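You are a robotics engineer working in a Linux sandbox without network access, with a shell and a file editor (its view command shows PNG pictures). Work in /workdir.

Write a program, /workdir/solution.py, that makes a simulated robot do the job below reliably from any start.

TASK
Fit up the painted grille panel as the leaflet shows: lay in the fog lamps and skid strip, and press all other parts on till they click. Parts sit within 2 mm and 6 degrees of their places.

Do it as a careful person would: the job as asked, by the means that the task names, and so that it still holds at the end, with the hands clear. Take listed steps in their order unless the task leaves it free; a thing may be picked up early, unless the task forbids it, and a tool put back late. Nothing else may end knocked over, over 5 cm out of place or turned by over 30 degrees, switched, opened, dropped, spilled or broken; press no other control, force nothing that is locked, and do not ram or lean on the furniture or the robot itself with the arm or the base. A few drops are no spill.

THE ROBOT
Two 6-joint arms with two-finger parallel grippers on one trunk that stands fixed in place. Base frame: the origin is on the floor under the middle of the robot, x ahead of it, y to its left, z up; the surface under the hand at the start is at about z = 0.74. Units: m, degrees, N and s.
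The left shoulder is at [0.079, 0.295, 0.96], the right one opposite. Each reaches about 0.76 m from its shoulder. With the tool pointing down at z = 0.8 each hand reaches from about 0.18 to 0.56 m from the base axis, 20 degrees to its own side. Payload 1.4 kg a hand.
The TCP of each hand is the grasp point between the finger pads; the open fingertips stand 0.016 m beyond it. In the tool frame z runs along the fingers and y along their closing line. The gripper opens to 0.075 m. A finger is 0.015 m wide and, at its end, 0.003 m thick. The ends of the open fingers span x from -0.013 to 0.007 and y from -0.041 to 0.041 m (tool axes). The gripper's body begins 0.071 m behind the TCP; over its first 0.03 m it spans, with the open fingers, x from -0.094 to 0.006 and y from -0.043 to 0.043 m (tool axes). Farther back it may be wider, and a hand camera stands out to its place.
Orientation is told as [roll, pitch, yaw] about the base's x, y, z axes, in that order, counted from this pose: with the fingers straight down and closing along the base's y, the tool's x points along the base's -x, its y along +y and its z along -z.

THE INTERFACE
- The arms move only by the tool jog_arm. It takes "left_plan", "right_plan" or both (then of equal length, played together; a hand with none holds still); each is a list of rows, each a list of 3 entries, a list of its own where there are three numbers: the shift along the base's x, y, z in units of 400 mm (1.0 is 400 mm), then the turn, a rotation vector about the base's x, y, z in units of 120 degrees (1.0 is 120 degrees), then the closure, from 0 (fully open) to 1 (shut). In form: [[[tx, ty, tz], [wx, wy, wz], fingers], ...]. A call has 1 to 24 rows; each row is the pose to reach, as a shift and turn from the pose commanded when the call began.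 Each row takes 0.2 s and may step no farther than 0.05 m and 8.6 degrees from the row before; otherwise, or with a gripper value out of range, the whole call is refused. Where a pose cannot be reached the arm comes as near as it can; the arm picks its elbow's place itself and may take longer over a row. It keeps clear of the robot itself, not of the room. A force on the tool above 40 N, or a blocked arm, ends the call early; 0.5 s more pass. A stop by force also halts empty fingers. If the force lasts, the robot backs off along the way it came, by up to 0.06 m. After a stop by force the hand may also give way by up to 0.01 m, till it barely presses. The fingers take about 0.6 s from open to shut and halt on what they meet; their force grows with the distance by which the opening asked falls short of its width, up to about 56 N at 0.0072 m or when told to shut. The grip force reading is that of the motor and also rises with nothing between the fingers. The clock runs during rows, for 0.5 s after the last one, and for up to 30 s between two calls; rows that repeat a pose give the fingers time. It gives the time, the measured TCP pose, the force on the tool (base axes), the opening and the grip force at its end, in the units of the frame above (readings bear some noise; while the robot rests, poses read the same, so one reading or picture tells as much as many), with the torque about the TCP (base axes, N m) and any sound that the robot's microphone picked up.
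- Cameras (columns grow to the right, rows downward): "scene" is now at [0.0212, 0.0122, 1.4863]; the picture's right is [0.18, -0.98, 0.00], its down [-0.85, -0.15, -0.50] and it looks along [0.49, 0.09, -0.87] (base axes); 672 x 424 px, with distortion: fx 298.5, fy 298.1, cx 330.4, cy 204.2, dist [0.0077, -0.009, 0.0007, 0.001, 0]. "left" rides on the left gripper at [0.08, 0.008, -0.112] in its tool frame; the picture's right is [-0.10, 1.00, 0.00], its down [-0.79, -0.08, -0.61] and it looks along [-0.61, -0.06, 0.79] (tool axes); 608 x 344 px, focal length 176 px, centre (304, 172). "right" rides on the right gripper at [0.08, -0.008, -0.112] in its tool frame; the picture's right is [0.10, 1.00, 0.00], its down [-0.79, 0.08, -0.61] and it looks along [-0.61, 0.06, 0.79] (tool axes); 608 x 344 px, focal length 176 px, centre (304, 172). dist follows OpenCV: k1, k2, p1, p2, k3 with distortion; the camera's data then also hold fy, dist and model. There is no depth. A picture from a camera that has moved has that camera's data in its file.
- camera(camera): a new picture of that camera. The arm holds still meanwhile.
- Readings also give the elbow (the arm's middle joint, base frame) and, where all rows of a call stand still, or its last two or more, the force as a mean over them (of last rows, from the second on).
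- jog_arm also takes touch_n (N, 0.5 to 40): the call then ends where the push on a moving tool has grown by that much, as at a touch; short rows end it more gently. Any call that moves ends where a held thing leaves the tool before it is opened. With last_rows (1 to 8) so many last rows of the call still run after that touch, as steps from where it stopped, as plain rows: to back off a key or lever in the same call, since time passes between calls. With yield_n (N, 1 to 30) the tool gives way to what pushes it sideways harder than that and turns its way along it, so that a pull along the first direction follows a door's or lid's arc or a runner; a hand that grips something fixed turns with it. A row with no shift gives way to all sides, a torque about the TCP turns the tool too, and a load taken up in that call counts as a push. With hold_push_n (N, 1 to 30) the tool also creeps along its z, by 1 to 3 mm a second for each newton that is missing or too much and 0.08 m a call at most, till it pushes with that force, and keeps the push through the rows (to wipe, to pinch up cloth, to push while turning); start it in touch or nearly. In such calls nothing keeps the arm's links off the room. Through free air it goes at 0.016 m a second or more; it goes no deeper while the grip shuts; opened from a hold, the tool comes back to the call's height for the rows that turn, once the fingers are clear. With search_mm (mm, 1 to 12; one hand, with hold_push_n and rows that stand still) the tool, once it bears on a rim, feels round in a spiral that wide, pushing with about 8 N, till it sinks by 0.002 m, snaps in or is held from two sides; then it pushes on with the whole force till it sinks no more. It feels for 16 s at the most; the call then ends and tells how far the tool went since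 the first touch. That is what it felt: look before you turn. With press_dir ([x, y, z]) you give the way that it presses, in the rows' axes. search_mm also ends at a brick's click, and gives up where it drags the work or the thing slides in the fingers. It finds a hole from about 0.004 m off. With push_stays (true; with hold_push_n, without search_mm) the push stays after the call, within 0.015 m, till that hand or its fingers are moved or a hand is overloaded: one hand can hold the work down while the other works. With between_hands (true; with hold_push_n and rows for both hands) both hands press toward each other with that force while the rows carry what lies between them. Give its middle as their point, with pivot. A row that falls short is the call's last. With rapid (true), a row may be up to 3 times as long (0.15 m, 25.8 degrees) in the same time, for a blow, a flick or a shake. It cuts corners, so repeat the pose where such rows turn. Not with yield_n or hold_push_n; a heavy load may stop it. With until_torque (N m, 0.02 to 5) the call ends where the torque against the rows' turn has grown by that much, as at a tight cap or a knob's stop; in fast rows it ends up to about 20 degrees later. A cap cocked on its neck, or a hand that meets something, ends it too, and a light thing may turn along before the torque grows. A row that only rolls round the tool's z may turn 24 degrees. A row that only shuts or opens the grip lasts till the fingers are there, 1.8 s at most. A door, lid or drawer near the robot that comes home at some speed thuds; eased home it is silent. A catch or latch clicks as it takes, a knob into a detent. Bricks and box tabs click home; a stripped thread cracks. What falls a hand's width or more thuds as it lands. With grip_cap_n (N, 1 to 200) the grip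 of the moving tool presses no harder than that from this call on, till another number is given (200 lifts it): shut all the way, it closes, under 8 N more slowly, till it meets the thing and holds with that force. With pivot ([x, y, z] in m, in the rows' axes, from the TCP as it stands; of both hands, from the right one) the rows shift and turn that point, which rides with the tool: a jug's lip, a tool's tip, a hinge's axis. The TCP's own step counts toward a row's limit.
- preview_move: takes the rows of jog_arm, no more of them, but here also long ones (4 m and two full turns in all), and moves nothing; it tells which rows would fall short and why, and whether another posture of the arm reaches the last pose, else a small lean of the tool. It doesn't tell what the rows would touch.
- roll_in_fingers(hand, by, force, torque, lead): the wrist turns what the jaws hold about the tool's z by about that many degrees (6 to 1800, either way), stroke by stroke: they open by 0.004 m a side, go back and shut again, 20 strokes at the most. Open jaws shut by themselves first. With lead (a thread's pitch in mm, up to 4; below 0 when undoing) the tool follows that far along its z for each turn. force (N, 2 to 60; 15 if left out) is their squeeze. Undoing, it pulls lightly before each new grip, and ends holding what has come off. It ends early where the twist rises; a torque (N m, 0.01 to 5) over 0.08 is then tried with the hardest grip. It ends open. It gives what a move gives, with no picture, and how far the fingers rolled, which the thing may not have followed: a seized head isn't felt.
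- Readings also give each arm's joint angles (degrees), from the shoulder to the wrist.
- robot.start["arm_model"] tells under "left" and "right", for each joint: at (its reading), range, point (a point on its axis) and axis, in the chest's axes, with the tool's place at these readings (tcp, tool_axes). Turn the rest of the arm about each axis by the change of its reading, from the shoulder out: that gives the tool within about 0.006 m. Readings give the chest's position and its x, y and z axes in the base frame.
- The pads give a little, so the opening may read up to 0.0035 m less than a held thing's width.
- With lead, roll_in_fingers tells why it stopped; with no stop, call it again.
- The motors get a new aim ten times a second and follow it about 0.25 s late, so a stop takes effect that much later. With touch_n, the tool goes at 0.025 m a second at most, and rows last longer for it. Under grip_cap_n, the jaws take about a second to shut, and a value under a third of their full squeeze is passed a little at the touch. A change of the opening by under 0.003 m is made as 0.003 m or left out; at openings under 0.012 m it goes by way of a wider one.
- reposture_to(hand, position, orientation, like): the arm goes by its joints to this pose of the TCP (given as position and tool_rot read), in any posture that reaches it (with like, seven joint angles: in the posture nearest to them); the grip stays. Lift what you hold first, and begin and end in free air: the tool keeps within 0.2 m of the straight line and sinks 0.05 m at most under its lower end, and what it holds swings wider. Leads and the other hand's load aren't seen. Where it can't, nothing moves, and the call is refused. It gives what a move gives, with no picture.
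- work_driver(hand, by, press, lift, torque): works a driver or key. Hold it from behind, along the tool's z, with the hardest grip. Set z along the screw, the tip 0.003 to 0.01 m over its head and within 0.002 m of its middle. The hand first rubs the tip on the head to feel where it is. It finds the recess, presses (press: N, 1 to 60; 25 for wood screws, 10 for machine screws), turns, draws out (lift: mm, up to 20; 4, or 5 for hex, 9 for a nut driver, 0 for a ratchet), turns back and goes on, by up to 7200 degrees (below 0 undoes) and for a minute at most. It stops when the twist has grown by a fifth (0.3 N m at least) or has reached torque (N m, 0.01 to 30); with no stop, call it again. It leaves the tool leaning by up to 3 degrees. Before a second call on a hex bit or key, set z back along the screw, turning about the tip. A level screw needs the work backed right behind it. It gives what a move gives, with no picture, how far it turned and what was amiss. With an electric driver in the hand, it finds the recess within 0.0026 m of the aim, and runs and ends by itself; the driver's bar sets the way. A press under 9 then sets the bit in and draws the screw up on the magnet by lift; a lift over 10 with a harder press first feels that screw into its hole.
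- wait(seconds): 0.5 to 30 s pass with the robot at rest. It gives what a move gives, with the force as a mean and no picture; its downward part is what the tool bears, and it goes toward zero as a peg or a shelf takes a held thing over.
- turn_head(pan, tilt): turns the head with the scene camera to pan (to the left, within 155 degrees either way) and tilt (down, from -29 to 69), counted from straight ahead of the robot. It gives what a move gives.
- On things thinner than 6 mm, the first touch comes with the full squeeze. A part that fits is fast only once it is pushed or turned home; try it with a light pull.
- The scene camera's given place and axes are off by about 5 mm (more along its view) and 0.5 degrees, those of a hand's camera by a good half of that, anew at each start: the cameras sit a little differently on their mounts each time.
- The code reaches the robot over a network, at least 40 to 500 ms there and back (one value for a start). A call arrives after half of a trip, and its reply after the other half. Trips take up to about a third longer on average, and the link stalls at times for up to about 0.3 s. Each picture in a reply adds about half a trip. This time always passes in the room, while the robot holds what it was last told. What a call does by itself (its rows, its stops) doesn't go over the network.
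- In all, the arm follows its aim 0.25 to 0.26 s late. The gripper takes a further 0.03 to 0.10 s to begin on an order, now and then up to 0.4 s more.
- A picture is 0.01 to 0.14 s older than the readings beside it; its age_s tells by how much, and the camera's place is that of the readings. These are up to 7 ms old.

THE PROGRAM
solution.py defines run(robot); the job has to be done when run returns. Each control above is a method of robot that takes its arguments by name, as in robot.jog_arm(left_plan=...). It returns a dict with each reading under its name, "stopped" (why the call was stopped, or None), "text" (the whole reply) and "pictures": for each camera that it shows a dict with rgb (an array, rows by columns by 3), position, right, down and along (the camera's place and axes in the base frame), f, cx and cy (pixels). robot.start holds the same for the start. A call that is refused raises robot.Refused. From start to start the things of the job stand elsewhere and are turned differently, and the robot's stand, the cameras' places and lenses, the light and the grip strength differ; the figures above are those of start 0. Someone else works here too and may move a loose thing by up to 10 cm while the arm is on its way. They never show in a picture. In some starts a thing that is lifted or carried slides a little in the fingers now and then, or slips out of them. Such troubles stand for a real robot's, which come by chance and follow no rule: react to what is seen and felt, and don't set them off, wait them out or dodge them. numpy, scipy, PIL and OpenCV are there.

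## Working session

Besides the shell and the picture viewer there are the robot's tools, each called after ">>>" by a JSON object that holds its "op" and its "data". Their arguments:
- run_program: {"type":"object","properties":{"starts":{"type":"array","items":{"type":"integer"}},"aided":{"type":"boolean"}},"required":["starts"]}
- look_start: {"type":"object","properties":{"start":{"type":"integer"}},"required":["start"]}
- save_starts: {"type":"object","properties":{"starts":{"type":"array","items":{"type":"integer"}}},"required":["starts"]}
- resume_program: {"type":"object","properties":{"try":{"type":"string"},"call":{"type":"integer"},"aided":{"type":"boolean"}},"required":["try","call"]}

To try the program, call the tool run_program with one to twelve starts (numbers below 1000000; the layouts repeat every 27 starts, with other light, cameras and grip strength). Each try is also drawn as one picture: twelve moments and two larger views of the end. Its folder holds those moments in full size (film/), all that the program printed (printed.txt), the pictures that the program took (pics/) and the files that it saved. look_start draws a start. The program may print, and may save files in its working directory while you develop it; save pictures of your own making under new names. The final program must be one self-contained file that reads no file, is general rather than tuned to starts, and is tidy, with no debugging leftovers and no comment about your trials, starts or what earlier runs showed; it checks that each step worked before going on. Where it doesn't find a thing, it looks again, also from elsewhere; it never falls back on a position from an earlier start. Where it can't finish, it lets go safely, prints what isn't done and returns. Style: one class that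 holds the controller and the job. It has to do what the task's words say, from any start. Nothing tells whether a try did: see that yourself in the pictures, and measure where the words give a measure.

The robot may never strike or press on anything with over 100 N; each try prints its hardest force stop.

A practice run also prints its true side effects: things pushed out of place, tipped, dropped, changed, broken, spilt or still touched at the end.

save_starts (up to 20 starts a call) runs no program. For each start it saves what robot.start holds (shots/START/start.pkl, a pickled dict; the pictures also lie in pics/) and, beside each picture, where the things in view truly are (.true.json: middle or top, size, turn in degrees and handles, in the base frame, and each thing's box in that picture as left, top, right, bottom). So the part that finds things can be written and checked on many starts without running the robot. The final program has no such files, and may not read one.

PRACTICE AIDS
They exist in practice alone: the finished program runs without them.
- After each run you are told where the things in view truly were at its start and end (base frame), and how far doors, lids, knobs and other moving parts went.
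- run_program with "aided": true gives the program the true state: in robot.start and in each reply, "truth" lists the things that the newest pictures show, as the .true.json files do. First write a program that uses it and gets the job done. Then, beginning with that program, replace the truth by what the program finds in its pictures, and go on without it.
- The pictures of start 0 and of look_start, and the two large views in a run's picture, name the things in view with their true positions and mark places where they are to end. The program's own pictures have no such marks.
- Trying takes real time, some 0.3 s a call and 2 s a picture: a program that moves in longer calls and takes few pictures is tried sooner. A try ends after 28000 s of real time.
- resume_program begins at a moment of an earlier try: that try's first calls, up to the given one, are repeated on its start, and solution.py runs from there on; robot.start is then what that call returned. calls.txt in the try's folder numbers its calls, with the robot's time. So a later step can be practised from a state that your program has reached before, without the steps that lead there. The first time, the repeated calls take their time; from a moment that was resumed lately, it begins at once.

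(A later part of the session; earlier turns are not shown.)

```bash
cd /workdir && sed -n 1,420p solution.py
```

```text
"""Fits up the grille panel: finds each part, takes it, sets it in its place and presses it home."""
import re
from copy import deepcopy
from types import SimpleNamespace

import cv2
import numpy as np
from scipy.optimize import linear_sum_assignment
from scipy.spatial import ConvexHull
from scipy.spatial.transform import Rotation

MM = 0.001
DEG = np.pi / 180
TABLE_Z = 0.74
PANEL_Z = 0.774


# Poses are 4 x 4 matrices; most helpers also take stacks of them.

def shift(x=0.0, y=0.0, z=0.0):
    offset = np.stack(np.broadcast_arrays(x, y, z), -1)
    pose = np.tile(np.eye(4), offset.shape[:-1] + (1, 1))
    pose[..., :3, 3] = offset
    return pose


def turn(axis, angle):
    i, j = {"x": (1, 2), "y": (2, 0), "z": (0, 1)}[axis]
    pose = np.tile(np.eye(4), np.shape(angle) + (1, 1))
    pose[..., i, i] = pose[..., j, j] = np.cos(angle)
    pose[..., j, i] = np.sin(angle)
    pose[..., i, j] = -np.sin(angle)
    return pose


def to_pose(vector):
    """Pose from a shift and a rotation vector."""
    vector = np.asarray(vector, float)
    pose = shift(vector[..., 0], vector[..., 1], vector[..., 2])
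    pose[..., :3, :3] = Rotation.from_rotvec(vector[..., 3:]).as_matrix()
    return pose


def to_vector(pose):
    return np.concatenate([pose[..., :3, 3], Rotation.from_matrix(pose[..., :3, :3]).as_rotvec()], -1)


def inverse(pose):
    return np.linalg.inv(pose)


def apply(pose, points):
    points = np.asarray(points, float)
    if points.ndim == 1:
        return pose[..., :3, :3] @ points + pose[..., :3, 3]
    return points @ np.swapaxes(pose[..., :3, :3], -1, -2) + pose[..., None, :3, 3]


def norm(vectors):
    return np.linalg.norm(vectors, axis=-1)


def difference(pose, origin):
    """The shift and the rotation vector that lead from one pose to another."""
    return np.concatenate([(pose - origin)[..., :3, 3], to_vector(pose @ inverse(origin))[..., 3:]], -1)


# The arm. Joints: azimuth, shoulder, elbow, wrist pitch, wrist swing, roll.

SHOULDER = {"left": shift(0.06, 0.3, 0.96), "right": shift(0.06, -0.3, 0.96)}
FINGERS_DOWN = turn("y", np.pi)
WRIST_TO_TOOL = shift(-0.044, 0, -0.1663) @ FINGERS_DOWN
SHOULDER_OFFSET, UPPER_ARM, FOREARM, FOREARM_BEND, WRIST_LINK = 0.02, 0.264, 0.25224, 13.76 * DEG, 0.074
JOINT_LOW = np.array([-140, -60, 27, -86, -80, -117]) * DEG
JOINT_HIGH = np.array([140, 115, 165, 86, 80, 117]) * DEG
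FRICTION = np.array([0.17, 0.33, 0.26, 0.15, 0.19, 0.16]) * DEG
STIFFNESS = np.array([80, 80, 80, 10, 10, 10])


def forward(joints):
    """Tool pose in the shoulder's frame."""
    azimuth, shoulder, elbow, pitch, swing, roll = np.moveaxis(joints, -1, 0)
    return (turn("z", azimuth) @ shift(x=SHOULDER_OFFSET) @ turn("y", shoulder) @ shift(z=UPPER_ARM)
            @ turn("y", elbow - FOREARM_BEND) @ shift(z=FOREARM) @ turn("y", pitch + FOREARM_BEND - np.pi)
            @ shift(z=-WRIST_LINK) @ turn("x", swing) @ turn("z", roll) @ WRIST_TO_TOOL)


def backward(pose):
    """Joint angles for a tool pose in the shoulder's frame; the elbow is straight if it is too far."""
    wrist = pose @ inverse(WRIST_TO_TOOL)
    azimuth = np.arctan2(wrist[..., 1, 3], wrist[..., 0, 3])
    wrist = turn("z", -azimuth) @ wrist
    lean = np.arctan2(wrist[..., 0, 2], wrist[..., 2, 2])
    swing = -np.arcsin(np.clip(wrist[..., 1, 2], -1, 1))
    roll = np.arctan2(wrist[..., 1, 0], wrist[..., 1, 1])
    out = wrist[..., 0, 3] + WRIST_LINK * np.sin(lean) - SHOULDER_OFFSET
    up = wrist[..., 2, 3] + WRIST_LINK * np.cos(lean)
    bend = np.arccos(np.clip((out**2 + up**2 - UPPER_ARM**2 - FOREARM**2) / (2 * UPPER_ARM * FOREARM), -1, 1))
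    shoulder = np.arctan2(out, up) - np.arctan2(FOREARM * np.sin(bend), UPPER_ARM + FOREARM * np.cos(bend))
    elbow = bend + FOREARM_BEND
    return np.stack([azimuth, shoulder, elbow, lean + np.pi - shoulder - elbow, swing, roll], -1)


def limited(joints):
    """Joint angles brought within their limits. An elbow that is too straight bends without lowering the hand."""
    bending = np.maximum(JOINT_LOW[2] - joints[..., 2:3], 0)
    return np.clip(joints + bending * [0, -0.49, 1, -0.51, 0, 0], JOINT_LOW, JOINT_HIGH)


def yielding(joints, point=(0, 0, 0.015)):
    """How far each joint gives for a newton that pushes a point of the tool along x, along y and up."""
    places = apply(forward(joints[..., None, :] + 1e-5 * np.eye(7, 6)), point).swapaxes(-1, -2)
    return (places[..., :6] - places[..., 6:]) / 1e-5 / STIFFNESS


# What is estimated for each arm: how it differs from its readings, and the pose of the part it deals with.

OFFSETS, BASE, MOUNT, GIVE, LOCAL, PART = (slice(6 * k, 6 * k + 6) for k in range(6))
LOCAL_SIGMA = np.array([0.09, 0.07, 0.09, 0.17, 0.15, 0.2]) * DEG
GIVE_MEAN = np.array([0.13, 0.045, 0.045, 0.4, 0.17, 0.09]) * DEG
STATE_SIGMA = np.concatenate([np.array([1, 2, 2, 3.5, 1.5, 3.5]) * DEG, [16 * MM, 9 * MM, 9 * MM], [0.7 * DEG] * 3,
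                              [2 * MM, 2.5 * MM, 3.5 * MM], [0.35 * DEG] * 3, 0.6 * GIVE_MEAN, LOCAL_SIGMA, [MM] * 6])


def true_joints(arm, states, joints):
    """Joint angles for their readings, with offsets, sag under gravity and play in the gears."""
    _, shoulder, elbow, pitch, _, _ = np.moveaxis(joints, -1, 0)
    upper, fore = UPPER_ARM * np.sin(shoulder), FOREARM * np.sin(shoulder + elbow - FOREARM_BEND)
    hand = apply(forward(joints * [0, 1, 1, 1, 1, 1]), [-0.025, 0, -0.09])
    at_wrist = 6.2 * WRIST_LINK * np.sin(shoulder + elbow + pitch)
    at_wrist += 6.9 * (hand[..., 0] - SHOULDER_OFFSET - upper - fore)
    at_elbow = at_wrist + 20.3 * fore
    loads = np.stack(np.broadcast_arrays(arm.play, at_elbow + 32.6 * upper, at_elbow, at_wrist,
                                         -np.tanh(hand[..., 1] / 0.007), 0), -1)
    actual = joints + states[..., OFFSETS] + states[..., LOCAL] + states[..., GIVE] * loads
    actual[..., 3] += states[..., GIVE][..., 5] * np.tanh(at_wrist / 0.1)
    return actual


def true_tool(arm, states, joints):
    return SHOULDER[arm.name] @ to_pose(states[..., BASE]) @ forward(true_joints(arm, states, joints))


def joints_for(arm, poses):
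    """The joint readings at which the tool truly has these poses in the room."""
    joints = wanted = backward(inverse(SHOULDER[arm.name] @ to_pose(arm.belief.mean[BASE])) @ poses)
    for _ in range(2):
        joints = joints + wanted - true_joints(arm, arm.belief.mean, joints)
    return joints


def new_belief(sigma):
    return SimpleNamespace(mean=np.zeros(len(sigma)), cov=np.diag(np.square(sigma)))


def loosen(belief, block, sigma, keep=0.0):
    """Keeps only a share of what is known about a block of the state and adds new doubt."""
    belief.mean[block] *= keep
    belief.cov[block] *= keep
    belief.cov[:, block] *= keep
    belief.cov[block, block] += np.diag(np.square(sigma))


def root_of(belief):
    return np.linalg.cholesky(belief.cov + 1e-14 * np.eye(len(belief.mean)))


def adjust(belief, misfit, sigma, start=None, outlier=np.inf, shared=0.0):
    """The belief after learning that misfit(state) is zero, within sigma and an error shared by all entries."""
    root, size = root_of(belief), len(belief.mean)
    place = np.append(np.zeros(size) if start is None else np.linalg.solve(root, start - belief.mean), 0)
    for _ in range(3):
        state = belief.mean + root @ place[:size]
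        values = misfit(np.vstack([state, state + 1e-3 * root.T]))
        slopes = np.vstack([(values[1:] - values[0]) / 1e-3, np.full(values.shape[1], shared)])
        errors = values[0] + shared * place[size]
        weighted = slopes / np.square(sigma) / (1 + (errors / outlier) ** 2) ** 2
        information = weighted @ slopes.T + np.eye(size + 1)
        place -= np.linalg.solve(information, weighted @ errors + place)
    return SimpleNamespace(mean=belief.mean + root @ place[:size], surprise=norm(place),
                           cov=root @ inverse(information)[:size, :size] @ root.T)


def nudged(pose, about, vector):
    """A pose after a small shift and a turn about a point."""
    return shift(*about) @ to_pose(vector) @ shift(*-about) @ pose


# Shapes are unions of convex solids of one colour each, given in millimetres.

WOOD, BLACK, BLUE, GREY, WHITE, CHROME = range(6)
PALETTE = np.array([[200, 150, 80], [25, 25, 28], [75, 145, 190], [145, 145, 148], [225, 225, 225], [140, 140, 140.0]])


def prism(outline, low, high):
    return np.array([(x, y, z) for x, y in outline for z in (low, high)], float)


def oblong(length, width, x=0.0, y=0.0, corner=0.0):
    angles = (np.arange(4)[:, None] + np.linspace(0, 1, 4 if corner else 1)) * np.pi / 2
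    centres = np.array([[1, 1], [-1, 1], [-1, -1], [1, -1]]) * [length / 2 - corner, width / 2 - corner] + [x, y]
    return (centres[:, None] + corner * np.stack([np.cos(angles), np.sin(angles)], -1)).reshape(-1, 2)


def circle(diameter, x=0.0, y=0.0):
    angles = np.arange(24) * 15 * DEG
    return 0.5035 * diameter * np.stack([np.cos(angles), np.sin(angles)], -1) + [x, y]


def opening(outline, level=0.0):
    """A hole, as the dark patch that it makes in a face."""
    return prism(outline, level, level + 0.05), BLACK


def make_shape(traced, plain=()):
    """Face planes of all solids, and sample points along the edges of those that are traced in pictures."""
    planes, samples, corners = [], [], []
    for index, (points, colour) in enumerate([*traced, *plain]):
        hull = ConvexHull(np.asarray(points) * MM)
        planes.append(np.unique(hull.equations.round(7), axis=0))
        corners.append(hull.points[hull.vertices])
        for face, side in np.argwhere(hull.neighbors > np.arange(len(hull.neighbors))[:, None]):
            normals = hull.equations[[face, hull.neighbors[face, side]], :3]
            first, last = hull.points[np.delete(hull.simplices[face], side)]
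            if index < len(traced) and normals[0] @ normals[1] < 0.9999 and norm(last - first) > 0.3 * MM:
                count = int(np.ceil(norm(last - first) / (3 * MM)))
                step = (last - first) / count
                samples += [[*(first + (k + 0.5) * step), *step, *normals.ravel(), colour] for k in range(count)]
    samples, points = np.reshape(samples, (-1, 13)), np.vstack(corners)
    centre = (points.min(0) + points.max(0)) / 2
    return SimpleNamespace(planes=np.vstack(planes), starts=np.cumsum([0] + [len(p) for p in planes[:-1]]),
                           colours=np.array([colour for _, colour in [*traced, *plain]]), solids=corners,
                           corners=points, centre=centre, radius=norm(points - centre).max(),
                           points=samples[:, :3], steps=samples[:, 3:6], faces=samples[:, 6:12].reshape(-1, 2, 3),
                           paint=samples[:, 12].astype(int))


def make_finger(sections, side):
    """Each section: z, back x, front x, inner y and outer y, counted from the gripping face."""
    rings = [[(back, side * inner, z), (front, side * inner, z),
              (front, side * outer, z), (back, side * (inner + 1), z)]
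             for z, back, front, inner, outer in sections]
    pieces = [(a + b, BLACK) for a, b in zip(rings, rings[1:])]
    return make_shape(pieces[:-1], pieces[-1:])


FINGER_SECTIONS = [(16.9, -5, 5.9, 0.15, 2.7), (5, -15.9, 6.3, 0.15, 4.5), (-10.8, -29.9, 6.5, 1, 7.2),
                   (-46.3, -58.9, 6.3, 2.6, 22.3), (-66, -72, 6.3, 3, 30)]
FINGERS = {side: make_finger(FINGER_SECTIONS, side) for side in (1, -1)}
PALM = make_shape([], [(prism(oblong(104, 104, -42), -170, -62), BLACK)])

PANEL_OUTLINE = [(-206, -105), (206, -105), (240, -20), (240, 97), (232, 105), (-232, 105), (-240, 97), (-240, -20)]
PANEL_HOLES = [[(-83.9, -21.85), (83.9, -21.85), (137.3, 93.3), (-137.3, 93.3)], oblong(300.8, 24.8, 0, -82),
               circle(48.4, -186, 6), circle(48.4, 186, 6), oblong(62.2, 10, -188, 72), oblong(62.2, 10, 188, 72),
               circle(17.3, -124, -30), circle(17.3, 124, -30), oblong(36.3, 16.4, -60, -44),
               oblong(20.2, 16.4, 0, -44), circle(22.4, 60, -44)]
RIM_LEVEL = -0.7  # the rounded rims show a little below the panel's top
PANEL_CLAMPS = [(prism(oblong(length, width, x, 110), -34, top), GREY)
                for x in (-175, 175) for length, width, top in ((50, 20, -22), (32, 20, 3), (10, 10, 9))]
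PANEL = make_shape([opening(hole, RIM_LEVEL) for hole in PANEL_HOLES],
                   [(prism(PANEL_OUTLINE, -34, RIM_LEVEL), BLUE)] + PANEL_CLAMPS)


def round_solid(*levels):
    """A turned body from (diameter, height) pairs."""
    return np.array([(x, y, z) for diameter, z in levels for x, y in circle(diameter)])


def make_ring():
    points = round_solid((57, 0), (57, 17.5), (43, 17.5), (43, 14), (48.5, 0)).reshape(5, -1, 3)
    return make_shape([(points[:, [k - 1, k]].reshape(-1, 3), BLACK) for k in range(points.shape[1])])


def make_slat(length):
    top = np.vstack([prism(oblong(length, 11), 12, 12.5), prism(oblong(length - 3, 8), 13, 14)])
    return make_shape([(top, CHROME)], [(prism(oblong(length - 0.1, 10.9), 0, 12), WOOD)])


def make_plug(stub, sunk, head, height):
    """A painted cap on a stub. Its wall mirrors what is round it."""
    return make_shape([(prism(circle(stub), 0, sunk), BLACK),
                       (round_solid((head - 1, height - 1.8), (head - 4, height)), BLUE)],
                      [(prism(circle(head - 1.1), sunk, height - 1.8), WOOD)])


def make_kind(name, shape, seats, width, sunk, stub, length=0, clicks=True, spots=(0,), tilts=(0,), falls=(), lean=0):
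    """A kind of part. Its origin is the middle of its underside, and x runs along it.

    seats: the places of its origin on the panel; width: across the jaws; sunk: how much of it the fingers must
    leave free; stub: how far it goes in; length: none for round parts; spots: where along x it may be pressed;
    tilts: the ways it lies on the table, turned about x; falls: the same once it has been knocked over;
    lean: how far it may lean about x as it goes in.
    """
    return SimpleNamespace(name=name, shape=shape, seats=[shift(*np.multiply(seat, MM)) for seat in seats],
                           width=width * MM, sunk=sunk * MM, stub=stub * MM, length=length * MM,
                           clicks=clicks, spots=np.multiply(spots, MM), height=shape.corners[:, 2].max(),
                           tilts=np.multiply(tilts, DEG), falls=np.multiply(falls, DEG),
                           leans=turn("x", np.arange(-lean, lean + 1, 4) * DEG),
                           turns=turn("z", np.arange(0, 360, 180 if length else 15) * DEG))


RIVET_PLACES = (-120, -40, 40, 120)
SLATS = [make_kind(name + " chrome slat", make_slat(162 + 26 * k), [(0, 28 * k - 6, -2)], 12, 4, 7, 162 + 26 * k,
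                   spots=range(-60, 61, 15), lean=28)
         for k, name in enumerate(["shortest", "short", "long", "longest"])]
FOG_LAMP = make_kind("fog lamp", make_shape(
    [(prism(circle(48), 0, 27), BLACK)],
    [(prism(circle(42), 27, 27.5), CHROME), (round_solid((31, 28), (24, 36)), WHITE)]),
    [(-186, 6, -16), (186, 6, -16)], 48, 16, 16, clicks=False)
LAMP_RING = make_kind("lamp ring", make_ring(), [(-186, 6, 0), (186, 6, 0)], 57, 3, 12)
RUNNING_LAMP = make_kind("running lamp", make_shape(
    [(prism(oblong(61, 9), 0, 8), BLACK), (prism(oblong(72, 16, corner=4), 7.5, 16), BLACK),
     (prism(oblong(68, 12, corner=3), 16, 19), WHITE)]), [(-188, 72, -8), (188, 72, -8)], 16, 8, 8, 72, falls=(78,))
SENSOR = make_kind("parking sensor", make_plug(16.4, 12, 21.6, 21), [(-124, -30, -12), (124, -30, -12)], 22, 12, 12,
                   falls=(77,))
TOWING_COVER = make_kind("towing eye cover", make_plug(21.4, 8, 30.6, 17), [(60, -44, -8)], 31, 8, 8)
FRONT_CAMERA = make_kind("front camera", make_shape(
    [(prism(oblong(19.6, 15.4), 0, 11), BLACK), (prism(oblong(26, 22, corner=2), 11, 21.2), GREY)],
    [(round_solid((13, 21), (13, 24), (4, 27)), CHROME)]),
    [(0, -44, -11)], 22, 11, 11, 26, tilts=(90, 73.5), falls=(0, 158))
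RADAR_COVER = make_kind("radar cover", make_shape(
    [(prism(oblong(35.4, 15.4), 0, 8), BLACK), (prism(oblong(45.6, 23.4, corner=3), 8.3, 15), BLACK),
     (np.vstack([prism(oblong(44, 22, corner=3), 15, 15.3), prism(oblong(40, 18), 15, 17)]), CHROME)]),
    [(-60, -44, -8)], 24, 8, 8, 46)
SKID_STRIP = make_kind("skid strip", make_shape(
    [(prism(oblong(300, 24), 0, 12), GREY)] + [opening(circle(7.5, x), 12) for x in RIVET_PLACES]),
    [(0, -82, -3)], 24, 3, 3, 300, clicks=False)
RIVET = make_kind("push rivet", make_shape(
    [(round_solid((4.6, 0), (6.3, 1), (6.3, 20)), BLACK),
     (round_solid((15.7, 19.3), (15.7, 25.3), (12.5, 27), (7, 28)), BLACK)]),
    [(x, -82, -10.5) for x in RIVET_PLACES], 16, 19, 19.5, tilts=(75,), falls=(180,))
LEAFLET = [*SLATS[::-1], FOG_LAMP, LAMP_RING, RUNNING_LAMP, SENSOR, TOWING_COVER, FRONT_CAMERA, RADAR_COVER,
           SKID_STRIP, RIVET]
BLOCK = make_kind("block", make_shape([opening(circle(7.5, x, y), 22) for x in (-22, 22) for y in (-22, 22)],
                                      [(prism(oblong(90, 90), 0, 22), WOOD)]), [], 90, 0, 0, 90)


# Pictures. A body is a shape with its pose.

SCENE_SIGMA = [4 * MM, 4 * MM, 8 * MM, 0.4 * DEG, 0.4 * DEG, 0.4 * DEG]


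def read_picture(data):
    pose = shift(*data["position"])
    left, _, right = np.linalg.svd(np.array([data["right"], data["down"], data["along"]], float).T)
    pose[:3, :3] = left @ right
    return SimpleNamespace(rgb=np.asarray(data["rgb"], np.float32), pose=pose,
                           focal=np.array([data["f"], data.get("fy", data["f"])], float),
                           middle=np.array([data["cx"], data["cy"]]) - 0.5,
                           lens=np.array(data.get("dist", np.zeros(5)), float))


def project(picture, points):
    """Pixels of points in the camera's frame."""
    flat = points[..., :2] / np.maximum(points[..., 2:], MM)
    if picture.lens.any():
        k1, k2, p1, p2, k3 = picture.lens
        square = np.minimum((flat**2).sum(-1, keepdims=True), 3)
        flat = flat * (1 + square * (k1 + square * (k2 + square * k3)) + 2 * flat @ [[p2], [p1]]) + square * [p2, p1]
    return flat * picture.focal + picture.middle


def in_frame(picture, pixels, margin=3):
    return ((pixels > margin) & (pixels < np.array(picture.rgb.shape[1::-1]) - 1 - margin)).all(-1)


def sample(image, pixels):
    """Values of an image at a two-dimensional array of pixels."""
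    return cv2.remap(image, pixels.astype(np.float32), None, cv2.INTER_LINEAR, borderMode=cv2.BORDER_REPLICATE)


def unit(vectors):
    return vectors / (norm(vectors)[..., None] + 1e-12)


def moved(pose, bodies):
    return [(shape, pose @ own) for shape, own in bodies]


def cast(bodies, rays):
    """Distance and colour of what unit rays from the origin meet first."""
    distance, colour = np.full(len(rays), np.inf), np.full(len(rays), WOOD)
    for shape, pose in bodies:
        near = np.flatnonzero(norm(np.cross(rays, apply(pose, shape.centre))) < shape.radius)
        if len(near):
            normals = shape.planes[:, :3] @ pose[:3, :3].T
            slope = rays[near] @ normals.T + 1e-12
            reach = (normals @ pose[:3, 3] - shape.planes[:, 3]) / slope
            enter = np.maximum.reduceat(np.where(slope < 0, reach, 0), shape.starts, 1)
            enter[enter >= np.minimum.reduceat(np.where(slope > 0, reach, np.inf), shape.starts, 1)] = np.inf
            nearer = enter.min(1) < distance[near]
            distance[near[nearer]] = enter.min(1)[nearer]
            colour[near[nearer]] = shape.colours[enter.argmin(1)[nearer]]
    return distance, colour


def outline(picture, bodies, others):
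    """Points on the visible outlines of bodies in the camera's frame, with the colour step across each."""
    found = []
    for shape, pose in bodies:
        facing = (shape.faces * (inverse(pose)[:3, 3] - shape.points)[:, None]).sum(-1)
        rim = facing[:, 0] * facing[:, 1] < 0
        found.append(np.column_stack([apply(pose, shape.points[rim]), shape.steps[rim] @ pose[:3, :3].T,
                                      shape.faces[rim].sum(1) @ pose[:3, :3].T, shape.paint[rim]]))
    found = np.vstack(found)
    found = found[(found[:, 2] > 0.02) & in_frame(picture, project(picture, found[:, :3]))]
    points, steps, paint = found[:, :3], found[:, 3:6], found[:, 9].astype(int)
    outward = unit(np.cross(points, steps))
    outward *= np.sign((outward * found[:, 6:9]).sum(1))[:, None]
    along = project(picture, points + steps / 2) - project(picture, points - steps / 2)
    across = unit(along[:, ::-1] * [1, -1])
    scale = ((project(picture, points + 1e-5 * outward) - project(picture, points)) * across).sum(1) / 1e-5
    rays = unit(points + np.array([-2, 0.02, 1.5])[:, None, None] * outward / (np.abs(scale)[:, None] + 1e-6))
    distance, colour = (a.reshape(3, -1) for a in cast(bodies + others, rays.reshape(-1, 3)))
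    seen = (distance > norm(points) - [[0.02], [0.0005], [0.02]]).all(0) & (colour[1:] != paint).all(0)
    return SimpleNamespace(points=points[seen], across=(across * np.sign(scale)[:, None])[seen],
                           contrast=unit(PALETTE[colour[2]] - PALETTE[paint])[seen],
                           weight=np.minimum(norm(along) / 3, 1)[seen])
```

```bash
cd /workdir && sed -n 421,860p solution.py
```

```text
def search(picture, belief, place, edges):
    """The state, among those the belief allows, that lays the outline best on the picture."""
    root = root_of(belief)
    every = slice(None, None, 1 + len(edges.points) // 250)
    points, across = edges.points[every], edges.across[every]
    contrast, weight = edges.contrast[every], edges.weight[every]
    pixels = project(picture, apply(place(np.vstack([belief.mean, belief.mean + 0.01 * root.T])), points))
    ways, sizes, _ = np.linalg.svd((pixels[1:] - pixels[0]).reshape(len(root), -1) / 0.01, full_matrices=False)
    spread = norm(sizes) / np.sqrt(len(points))
    basis = (root @ ways[:, :6]).T
    random = np.random.default_rng(0)
    guesses = np.vstack([np.zeros(6), random.normal(size=(1500, 6)) * random.uniform(0.5, 1.6, (1500, 1))])
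    best, scatter = guesses[:1], 1.0
    while scatter * spread > 0.6:
        reach = np.clip(0.4 * scatter * spread, 1, 6)
        image = cv2.GaussianBlur(picture.rgb, (0, 0), 0.6 * reach)
        pixels = project(picture, apply(place(belief.mean + guesses @ basis), points))
        step = ((sample(image, pixels + reach * across) - sample(image, pixels - reach * across)) * contrast).sum(-1)
        score = 60 * np.tanh(step / 50) @ weight / weight.sum() - 0.5 * (guesses**2).sum(1)
        best = guesses[np.argsort(-score)[:20]]
        scatter *= 0.7
        jitter = random.normal(size=(500, 6))
        jitter *= np.minimum(0.4 * scatter * sizes[0] / (sizes[:6] + 1e-9), 0.5 * scatter**0.5)
        guesses = np.vstack([best, np.repeat(best, 25, 0) + jitter])
    return belief.mean + best[0] @ basis


def trace(picture, belief, place, bodies, others):
    """Fits the outline of bodies to a picture.

    place(states) gives the pose of the bodies' common frame in the camera's; others, in the camera's frame, may
    hide them. Returns the new belief, with the share and the length of the outline that was found.
    """
    def edges_at(state):
        pose = place(state)
        edges = outline(picture, moved(pose, bodies), others)
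        edges.points = apply(inverse(pose), edges.points)
        return edges

    def misfit(states):
        return ((project(picture, apply(place(states), edges.points)) - targets) * edges.across).sum(-1)

    unseen = SimpleNamespace(mean=belief.mean, cov=belief.cov, surprise=0.0, share=0.0, length=0.0)
    edges = edges_at(belief.mean)
    if edges.weight.sum() < 4 or len(edges.points) < 6:
        return unseen
    state = search(picture, belief, place, edges)
    image = cv2.GaussianBlur(picture.rgb, (0, 0), 0.7)
    for reach in (3, 2, 1.5):
        edges = edges_at(state)
        if edges.weight.sum() < 4:
            return unseen
        pixels = project(picture, apply(place(state), edges.points))
        offsets = np.arange(-reach - 1, reach + 1.1, 0.5)
        profile = (sample(image, pixels + offsets[:, None, None] * edges.across) * edges.contrast).sum(-1)
        slope = profile[2:] - profile[:-2]
        peaks = np.where((slope[1:-1] >= slope[2:]) & (slope[1:-1] > slope[:-2]), slope[1:-1], 0)
        index, column = (peaks / (1 + (offsets[2:-2, None] / reach) ** 2)).argmax(0), np.arange(len(pixels))
        before, peak, after = (slope[index + k, column] for k in range(3))
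        fine = np.clip(0.25 * (after - before) / np.maximum(2 * peak - before - after, 1e-6), -0.25, 0.25)
        targets = pixels + (offsets[index + 2] + fine)[:, None] * edges.across
        weight = edges.weight * np.clip((peaks[index, column] - 4) / 8, 1e-6, 1)
        sigma = 0.3 * np.sqrt((1 + weight.sum() / 60) / weight)
        fit = adjust(belief, misfit, sigma, state, outlier=0.6 * reach, shared=0.2)
        state = fit.mean
    fit.length = weight @ (np.abs(misfit(state)) < 1)
    fit.share = fit.length / edges.weight.sum()
    return fit


def top_view(picture, image, xs, ys, z):
    """An image of the picture, laid out on a level grid with x along its rows."""
    grid = np.stack(np.broadcast_arrays(xs[:, None], ys[None], z), -1)
    return sample(image, project(picture, apply(inverse(picture.pose), grid)))


def find_panel(picture):
    """Pose of the panel in the room, with x to the right and y away from the robot, and the camera's error."""
    cell = 4 * MM
    xs, ys = np.arange(0.05, 0.95, cell), np.arange(-0.7, 0.7, cell)
    view = top_view(picture, picture.rgb, xs, ys, PANEL_Z)
    blueness = np.clip(4 * (view[..., 2] - view[..., 0]) / (view.mean(-1) + 20), -1, 1)
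    patches = [(np.multiply(PANEL_OUTLINE, [1.06, 1.12]), -1), (PANEL_OUTLINE, 1)] + [(h, -0.5) for h in PANEL_HOLES]
    matches = []
    for yaw in np.arange(-120, -59, 1.5) * DEG:
        template = np.zeros((111, 151), np.float32)
        for patch, value in patches:
            cells = np.dot(patch, turn("z", yaw)[:2, :2].T) * MM / cell + [55, 75]
            cv2.fillPoly(template, [np.int32(16 * cells[:, ::-1])], value, shift=4)
        _, score, _, (column, row) = cv2.minMaxLoc(cv2.matchTemplate(blueness, template, cv2.TM_CCORR))
        matches.append((score, shift(xs[row + 55], ys[column + 75], PANEL_Z) @ turn("z", yaw)))
    rough = max(matches, key=lambda match: match[0])[1]
    belief = new_belief([*SCENE_SIGMA, 8 * MM, 8 * MM, 0, 0, 0, 2 * DEG])
    fit = trace(picture, belief, lambda s: inverse(picture.pose @ to_pose(s[..., :6])) @ rough @ to_pose(s[..., 6:]),
                [(PANEL, shift())], [])
    if fit.share < 0.6:
        raise RuntimeError("the panel isn't in sight")
    return rough @ to_pose(fit.mean[6:]), to_pose(fit.mean[:6])


# Planning. The room is a map of heights; a plan is one carry, with one hand and one grip.

MAP_CELL, MAP_CORNER, MAP_SIZE = 1.5 * MM, np.array([0.0, -0.9]), (700, 1200)
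MAP_POINTS = np.dstack([*(np.indices(MAP_SIZE).T * MAP_CELL + MAP_CORNER).T, np.full(MAP_SIZE, TABLE_Z)])
PLATFORM = make_shape([], [(prism(oblong(344, 896), 800, 875), BLACK)])
PLATFORM_LOW, PLATFORM_HIGH = np.array([-1, -0.44, 0.8]), np.array([0.166, 0.44, 0.875])
FINGER_LENGTH = FINGER_SECTIONS[0][0] * MM
PAD = np.array([0.5, 0, 13]) * MM
PADS_DOWN = FINGERS_DOWN @ shift(*-PAD)
WIDEST, LONGEST_REACH = 0.075, 0.76
HEADROOM = 4 * MM  # that the gripper's body keeps over everything but the bare table
STOPOVER_COST = 25


def finger_points(gap):
    """Points on the outside of both fingers, in the tool's frame."""
    sections = np.array(FINGER_SECTIONS)[::-1]
    levels = [16.9, 12, 5, -3, -11, -20, -32, -46, -66]
    back, front, inner, outer = (np.interp(levels, sections[:, 0], column) for column in sections.T[1:])
    around = [(front, inner), (front, outer), ((front + back) / 2, 0.8 * outer), (back, inner + 2.5)]
    half = min(gap, WIDEST) / 2 / MM
    return np.vstack([np.column_stack([x, side * (y + half), levels]) for side in (1, -1) for x, y in around]) * MM


def fingertips(gap):
    return finger_points(gap)[::9]


def hand_points():
    """Points on the gripper's body, the wrist and the hand camera, in the tool's frame."""
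    profile = [(6, -101), (6, -71), (-25, -71), (-55, -71), (-84, -44), (-100, -56), (-110, -72), (-104, -101)]
    body = [(x, y, z) for x, z in profile for y in np.linspace(-43, 43, 5)]
    wrist = prism(circle(70, -44)[::3], -135, -175)
    camera = prism([(x, y) for x in (-13, 0, 13) for y in (-16, 0, 16)], -22, 0)
    return np.vstack([body, wrist, apply(shift(80, 0, -112) @ turn("y", -38 * DEG), camera)]) * MM


HAND_POINTS = hand_points()
SIGHT_LINE = np.linspace([0.08, 0, -0.112], PAD, 13)[:-1]


def whole_hand(gap):
    return np.vstack([finger_points(gap), HAND_POINTS])


def backed_off(tool, height):
    """A tool pose raised in the plane of its fingers, so that slanting ones pass what lies beside them."""
    up = [0, 0, 1] - tool[2, 1] * tool[:3, 1]
    return shift(*up * height / up[2]) @ tool


def platform_gap(points):
    return np.maximum(points - PLATFORM_HIGH, PLATFORM_LOW - points).max(-1).min(-1)


def map_cells(points):
    cells = np.clip((points[..., :2] - MAP_CORNER) / MAP_CELL + 0.5, 0, np.subtract(MAP_SIZE, 1)).astype(np.int32)
    return cells[..., 0], cells[..., 1]


def grown(mask, radius):
    return cv2.distanceTransform(np.uint8(~mask), cv2.DIST_L2, 3) * MAP_CELL <= radius


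def make_room(bodies, ground, table, failures):
    """The heights of some bodies (fine), the same with the table and a margin (coarse), and the poses that failed."""
    heights = ground.copy()
    solids = [apply(pose, solid) for shape, pose in bodies for solid in shape.solids]
    for solid in sorted(solids, key=lambda corners: corners[:, 2].max()):
        cv2.fillConvexPoly(heights, cv2.convexHull(np.column_stack(map_cells(solid)[::-1])), solid[:, 2].max())
    coarse = np.maximum(cv2.dilate(heights, np.ones((17, 17), np.uint8)), TABLE_Z - HEADROOM)
    return SimpleNamespace(fine=heights, coarse=coarse, table=table, failures=failures,
                           random=np.random.default_rng(len(failures)))


def clearance(heights, points):
    return (points[..., 2] - heights[map_cells(points)]).min(-1)


def lowest(pose, points):
    return apply(pose, points)[..., 2].min(-1)


def heading(vectors):
    return np.arctan2(vectors[..., 1], vectors[..., 0])


def reach_to(points):
    return np.min([norm(points[..., :2] - shoulder[:2, 3]) for shoulder in SHOULDER.values()], 0)


def lying(kind, x, y, yaw, tilt):
    """Pose of a part on the table, with its middle over x and y."""
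    rest = turn("x", tilt) @ shift(z=-kind.height / 2)
    return shift(x, y, TABLE_Z - lowest(rest, kind.shape.corners)) @ turn("z", yaw) @ rest


def pose_costs(arm, room, tools, widths):
    """How awkward it is to bring the tool down into each of these poses; infinite where it cannot be done."""
    costs, widths = np.full(len(tools), np.inf), np.broadcast_to(widths, len(tools))
    chosen = np.flatnonzero(tools[:, 2, 2] < -0.45)
    for rise in (0.04, -0.012, 0):
        joints = joints_for(arm, shift(z=rise) @ tools[chosen])
        slack = np.minimum(joints - JOINT_LOW, JOINT_HIGH - joints) / DEG
        chosen, joints, slack = (values[slack.min(1) > 3] for values in (chosen, joints, slack))
    tools, read = tools[chosen], SHOULDER[arm.name] @ forward(joints)
    lean = np.arccos(np.minimum(-tools[:, 2, 2], 1)) / DEG
    cost = (lean / 15) ** 2 + np.maximum(lean - 38, 0) + 120 * np.abs(tools[:, 2, 1])
    cost += (np.maximum(60 - joints[:, 2] / DEG, 0) / 7) ** 2 + 0.5 * np.maximum(10 - slack.min(1), 0)
    headroom = clearance(room.coarse, apply(tools, HAND_POINTS)) / MM
    cost += np.where(headroom < HEADROOM / MM, np.inf, np.maximum(15 - headroom, 0))
    cost += 12 * (clearance(room.fine, apply(tools, SIGHT_LINE)) < 3 * MM)
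    for width in np.unique(widths[chosen]):
        same = widths[chosen] == width
        points = np.vstack([whole_hand(width + 10 * MM), SIGHT_LINE])
        gap = np.minimum(platform_gap(apply(tools[same], points)) + 3 * MM,
                         platform_gap(apply(read[same], points))) / MM
        cost[same] += np.interp(gap, [2, 9, 30], [110, 32, 0], left=np.inf)
        for spare, penalty in ((-2, 90), (2, 150), (7, 30), (13, 10), (22, 3)):
            points = apply(tools[same], finger_points(width + spare * MM))
            cost[same] += penalty * (clearance(room.fine, points) < 0.5 * MM)
        cost[same] += np.where(lowest(tools[same], fingertips(width)) < TABLE_Z + 0.5 * MM, np.inf, 0)
    for name, failed in room.failures:
        alike = np.exp(-(norm((tools - failed)[:, :3, 0]) / 0.4) ** 2) * (norm((tools - failed)[:, :2, 3]) < 0.025)
        cost += 30 * (name == arm.name) * alike
    costs[chosen] = cost
    return costs


def best_pose(arms, costs, tools):
    """The hand and the pose of least cost, from a row of costs for each arm."""
    hand, index = np.unravel_index(np.argmin(costs), np.shape(costs))
    if np.isinf(costs[hand][index]):
        raise RuntimeError("neither hand can get there")
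    return arms[hand], tools[index]


def plan_view(arms, room, spots, weights):
    """The hand and its pose whose camera shows the most of some spots on the table, from near and steeply above."""
    count, uniform = 1500, room.random.uniform
    tools = turn("z", uniform(-3, 3, count)) @ turn("y", uniform(-0.6, 0.3, count))
    tools = tools @ turn("x", uniform(-0.8, 0.8, count) ** 3) @ FINGERS_DOWN
    rays = unit(np.column_stack([uniform(-0.7, 0.7, count), uniform(-0.8, -0.3, count), np.ones(count)]))
    ahead = (tools @ arms[0].mount @ shift(*rays.T * uniform(0.15, 0.3, count)))[:, :3, 3]
    tools = shift(*(room.random.choice(spots, count, p=weights / weights.sum()) - ahead).T) @ tools
    tools = tools[clearance(np.maximum(room.coarse, PANEL_Z), apply(tools, finger_points(WIDEST))) > 0.02]
    costs = np.array([pose_costs(arm, room, tools, arm.gap) + 30 * arm.parked for arm in arms])
    for hand, index in np.argwhere(np.isfinite(costs)):
        camera = tools[index] @ arms[hand].mount
        across, down, depth = apply(inverse(camera), spots).T
        lines = camera[:3, 3] - spots
        between = spots[:, None] + lines[:, None] * np.linspace(0.15, 0.9, 12)[:, None] ** 2
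        shown = (np.abs(across) < 1.4 * depth) & (down > -0.9 * depth) & (down < -0.2 * depth)
        shown &= (clearance(room.fine, between) > 0) & (platform_gap(between) > 0.01)
        worth = np.clip(3 * unit(lines)[:, 2] - 1.7, 0, 1) * np.sqrt(0.17 / np.maximum(depth, 0.17))
        costs[hand, index] -= 300 * np.average(shown * worth, weights=weights)
    return best_pose(arms, costs, tools)


def plan_press(arms, room, part, opening):
    """The hand and its pose whose fingertips bear best on a part in its seat."""
    kind = part.kind
    hands = (turn("z", np.arange(0, 360, 15) * DEG)[:, None] @ turn("y", np.arange(-48, 13, 3) * DEG)).reshape(-1, 4, 4)
    hands = hands @ FINGERS_DOWN
    hands = hands @ shift(np.clip(hands[:, 2, 0] / 0.1, -1, 1) * 5 * MM, 0, -FINGER_LENGTH)
    tools = (part.pose @ shift(kind.spots, 0, kind.height)[:, None] @ hands).reshape(-1, 4, 4)
    costs = []
    for arm in arms:
        softness = np.square(yielding(joints_for(arm, tools))[:, 2]) @ STIFFNESS / MM
        costs.append(pose_costs(arm, room, shift(z=5 * MM) @ tools, opening) + 3 * arm.parked
                     + 8 * np.maximum(softness - 5, 0) + np.repeat(np.abs(kind.spots) / 0.018, len(hands)) ** 3)
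    return best_pose(arms, costs, tools)


def flat_grips(kind, tilt):
    """Tool poses in the part's frame, with the width between the jaws and a cost for each."""
    grips = []
    for across, width, cost in ((shift(), kind.width, 0), (turn("z", 90 * DEG), kind.length, 25 * (kind.length > 0.06)),
                                (turn("x", 90 * DEG), kind.height, 15), (turn("x", -90 * DEG), kind.height, 15)):
        for from_end in (0.025, 0.055, 0.085) if kind in SLATS else (kind.length / 2,):
            along = min(from_end - kind.length / 2, 0)
            for pitch in np.arange(-180, 180, 4) * DEG if 0 < width < WIDEST else ():
                hand = across @ turn("y", pitch) @ PADS_DOWN
                level = kind.sunk + 2.5 * MM - lowest(hand, fingertips(0))
                if across[2, 2] < 0.5:
                    level = kind.height / 2
                elif tilt or abs(pitch) > 45 * DEG:
                    level = kind.sunk + min(5 * MM if tilt < np.pi else MM, 0.35 * (kind.height - kind.sunk))
                if tilt or hand[2, 2] < -0.45 and across[2, 2] > 0.5:
                    grips.append((shift(along, 0, level) @ hand, width, cost + (along / 0.03) ** 2))
    return [np.array(column) for column in zip(*grips)]


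def leaning_hands(room, part, count):
    """Tool poses about the pads that mostly lean away from a shoulder, toward a part."""
    uniform = room.random.uniform
    bearings = room.random.choice([heading((part.pose - shoulder)[:, 3]) for shoulder in SHOULDER.values()], count)
    leans = uniform(max(4.7 * (reach_to(middle(part)) - part.kind.length / 2 - 0.58), -0.5), 1.05, count)
    rolls = uniform(-2.1, 2.1, count)
    return turn("z", bearings + uniform(-1.2, 1.2, count) ** 3) @ turn("y", -leans) @ turn("z", rolls) @ PADS_DOWN


def skew_grips(arms, room, part):
    """Grips that take a part by its edges. They only serve to fetch it from where no flat grip reaches."""
    kind, uniform, count = part.kind, room.random.uniform, 50000
    hands = leaning_hands(room, part, count)
    facing, slant = heading(hands[..., 1]) - 90 * DEG, np.arcsin(np.abs(hands[:, 2, 1]))
    twist = ((facing - heading(part.pose[:, 0]) + 45 * DEG) % (90 * DEG) - 45 * DEG) * bool(kind.length or part.tilt)
    sides = turn("z", facing - twist)
    if kind.length > 0.1:
        hands, twist = turn("z", -twist) @ hands, 0
    x, y, z = apply(inverse(sides) @ part.pose, kind.shape.corners[ConvexHull(kind.shape.corners).vertices]).T
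    walls = [y < y.min(0) + 1.6 * MM, y > y.max(0) - 1.6 * MM]
    foot, top = np.where(walls, z, 1).min(1).max(0), np.where(walls, z, 0).max(1).min(0)
    breadth = np.ptp(y, axis=0)
    widths = (breadth / np.cos(slant) + np.ptp(x, axis=0) * np.abs(twist) / 2).round(3)
    # The upper fingertip has to get below the top edge while the lower one stays above the table.
    tips = lowest(hands, fingertips(0))
    highest = top - breadth / 2 * np.tan(slant) - tips - 4 * MM
    level = np.maximum(np.minimum(highest - 3 * MM, (foot + top) / 2),
                       TABLE_Z + 0.5 * MM - tips + (widths / 2 + 3 * MM) * np.sin(slant))
    level += np.maximum(highest - level, 0) * uniform(0, 1, count)
    leeway = np.maximum(np.ptp(x, axis=0) / 2 - 0.01, 0) * bool(kind.length)
    along = uniform(-1, 1, count) * (leeway + 0.01)
    tools = sides @ shift(np.average(x, 0, walls[0]) + along, y.min(0) + breadth / 2, level) @ inverse(sides) @ hands
    extra = 40 + (twist * max(kind.length, 0.03) / (2.5 * MM)) ** 2 + (along / 0.03) ** 2
    extra += (np.maximum(np.abs(along) - leeway, 0) / (1.3 * MM)) ** 2
    extra += np.where(widths > WIDEST - 8 * MM, np.inf, 2 * np.maximum((level - highest) / MM + 3.5, 0) ** 2)
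    chosen = np.flatnonzero(extra < 400)
    costs = extra[chosen] + np.min([pose_costs(arm, room, tools[chosen], widths[chosen]) for arm in arms], 0)
    return [column[chosen[np.argsort(costs)[:10]]] for column in (inverse(part.pose) @ tools, widths, extra)]


def grip_costs(arms, room, grips, widths, poses, slant):
    """For each row of like poses of a part, each arm and each grip: the least cost, and the pose that has it.

    slant: how far the closing line of each grip may be from level, as a sine.
    """
    tools = poses[:, :, None] @ grips
    usable = np.abs(tools[..., 2, 1]) < slant
    costs = np.full((len(arms), *usable.shape), np.inf)
    costs[:, usable] = [pose_costs(arm, room, tools[usable], np.broadcast_to(widths, usable.shape)[usable])
                        for arm in arms]
    costs = costs.swapaxes(0, 1)
    return costs.min(2), poses[np.arange(len(poses))[:, None, None], costs.argmin(2)]


def trouble_to_grip(arms, room, part, poses):
    """How awkward the best flat grip on a part is, for each of some poses of it."""
    costs = grip_costs(arms, room, *flat_grips(part.kind, part.tilt)[:2], poses[:, None] @ part.kind.turns, 0.05)[0]
    return np.minimum(costs.min((1, 2)), 200) + 1000 * np.maximum(reach_to(poses[:, :3, 3]) - 0.62, 0)


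def plan_shove(arms, room, part):
    """A hand and the poses of its shut fingers that slide a small part to where it is easier to grip, if there are any.

    A ring is hooked from inside.
    """
    kind, uniform, count = part.kind, room.random.uniform, 40000
    aims, corners = turn("z", np.arange(120) * 3 * DEG)[:, :3, 0], apply(part.pose, kind.shape.corners)
    ways = aims * np.resize([0.018, 0.04, 0.07], (120, 1))
    swept = apply(part.pose, kind.shape.points) + np.multiply.outer(np.linspace(0.2, 1, 5), ways)[:, :, None]
    trouble = trouble_to_grip(arms, room, part, shift(*np.vstack([ways, np.zeros(3)]).T) @ part.pose)
    gains = trouble[-1] - trouble[:-1] - 3000 * ((room.fine > 0) | ~room.table)[map_cells(swept)].mean((0, 2))
    if gains.max() <= 10:
        return None
    picks = room.random.choice(np.flatnonzero(gains > 10), count)
    backs = np.full(len(aims), -0.023) if kind is LAMP_RING else ((middle(part) - corners) @ aims.T).max(0)
    gaps, levels = uniform(0.011, 0.022, count), uniform(TABLE_Z + 6 * MM, corners[:, 2].max() - 3 * MM, count)
    places = middle(part) - aims[picks] * (backs[picks] + gaps)[:, None]
    starts = shift(*places.T[:2], levels) @ leaning_hands(room, part, count)
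    touches = shift(*aims[picks].T * (gaps - 5 * MM)) @ starts
    routes = np.stack([starts, touches, shift(*ways[picks].T) @ touches], 1)
    # The fingers push best with their flat front, and low down.
    extra = 8 * norm(starts[:, :3, 0] - aims[picks]) + (2 * (levels - TABLE_Z) + gaps) / MM - gains[picks]
    costs = extra + np.array([sum(pose_costs(arm, room, routes[:, k], 0.0) for k in (0, 2)) / 5 for arm in arms])
    around = make_room(bodies_of([part]), room.fine, room.table, []).fine
    for index in np.argsort(costs.min(0))[:np.isfinite(costs.min(0)).sum()]:
        fingers = apply(routes[index], finger_points(3 * MM))
        if min(clearance(around, fingers[0]), *clearance(room.fine, fingers)) > 0:
            return arms[costs[:, index].argmin()], routes[index]
    return None


def free_places(room, kind, tilt):
    """Some poses in which a part can be put down in between."""
    random = room.random
    x, y, yaw = random.uniform(0.23, 0.62, 4000), random.normal(0, 0.28, 4000), random.uniform(0, 7, 4000)
    poses = lying(kind, x, y, yaw, tilt)
    free = room.table & ~grown(room.fine > 0, 0.025)
    return poses[free[map_cells(apply(poses, kind.shape.points[::5]))].all(1)][:80]


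def plan_carry(arms, room, part, seat, stopover=None):
    """The first carry of the easiest way to bring a part to a seat.

    stopover: whether the part is put down on the way; if this is left out, it is where that helps.
    A part that has been knocked over is first put down so that it comes to rest the right way up.
    """
    kind, fallen = part.kind, bool(part.fallen and part.tilt)
    leans = shift(z=-lowest(kind.leans, kind.shape.corners)) @ kind.leans
    lift = shift(z=(5 if part.tilt else 3) * MM)
    grips, widths, extra = flat_grips(kind, part.tilt)
    seating, seated = grip_costs(arms, room, grips, widths,
                                 lift @ seat @ (kind.turns[:, None] @ leans).reshape(1, -1, 4, 4), 1)
    # The hand's camera should not see the panel edge-on.
    seating += 250 * np.maximum(0.3 - (seated @ grips)[..., 2, :3] @ unit(SIGHT_LINE[0] - PAD), 0)
    costs, poses = grip_costs(arms, room, grips, widths, part.pose @ kind.turns[None], 0.05)
    totals, ends = costs + extra + seating, inverse(lift) @ seated
    may_help = totals.min() > min(STOPOVER_COST + (seating + extra).min() + costs.min(), 80)
    if fallen or stopover or stopover is None and may_help:
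        flat = len(grips)
        if (costs + extra).min() > 50:
            grips, widths, extra = map(np.concatenate, zip((grips, widths, extra), skew_grips(arms, room, part)))
        tilts = [part.tilt, *np.maximum(kind.tilts[:fallen], part.tilt - 80 * DEG)]
        places = np.vstack([[part.pose], *(free_places(room, kind, tilt) for tilt in tilts)])
        costs, poses = grip_costs(arms, room, grips, widths, places[:, None] @ kind.turns,
                                  0.05 + (np.arange(len(grips)) >= flat))
        detour = STOPOVER_COST + 15 * (norm((places - seat)[:, :2, 3]) + norm((places - part.pose)[:, :2, 3]))
        detour += 100 * fallen * np.isclose(places[:, 2, 2], part.pose[2, 2])
        # What it costs to end a carry at the seat (row 0) or at a place, with all that is still to do from there.
        onward, ends = np.full(costs.shape, np.inf), poses.copy()
        onward[:1, :, :flat], ends[:1, :, :flat] = seating, inverse(lift) @ seated
        for _ in range(2):
            onward[1:] = (costs + (detour + (costs + extra + onward.min(0)).min((1, 2)))[:, None, None])[1:]
        totals = costs[0] + extra + onward
        totals[0] += 500 if fallen or stopover else 0
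    goal, hand, grip = np.unravel_index(totals.argmin(), totals.shape)
    return SimpleNamespace(cost=totals.min(), reach=costs[0].min(), arm=arms[hand], part=part, grip=grips[grip],
                           width=widths[grip], approach=inverse(part.pose) @ poses[0, hand, grip] @ grips[grip],
                           end=ends[goal, hand, grip], seat=None if goal else seat)


# Finding things. A picture is laid out on the map, and shapes are matched against what differs from the table.

SMALLEST_PATCH = 80 * MM**2 / MAP_CELL**2
UNSEEN_EVIDENCE = np.float32(-0.05)


def patches_of(mask):
```

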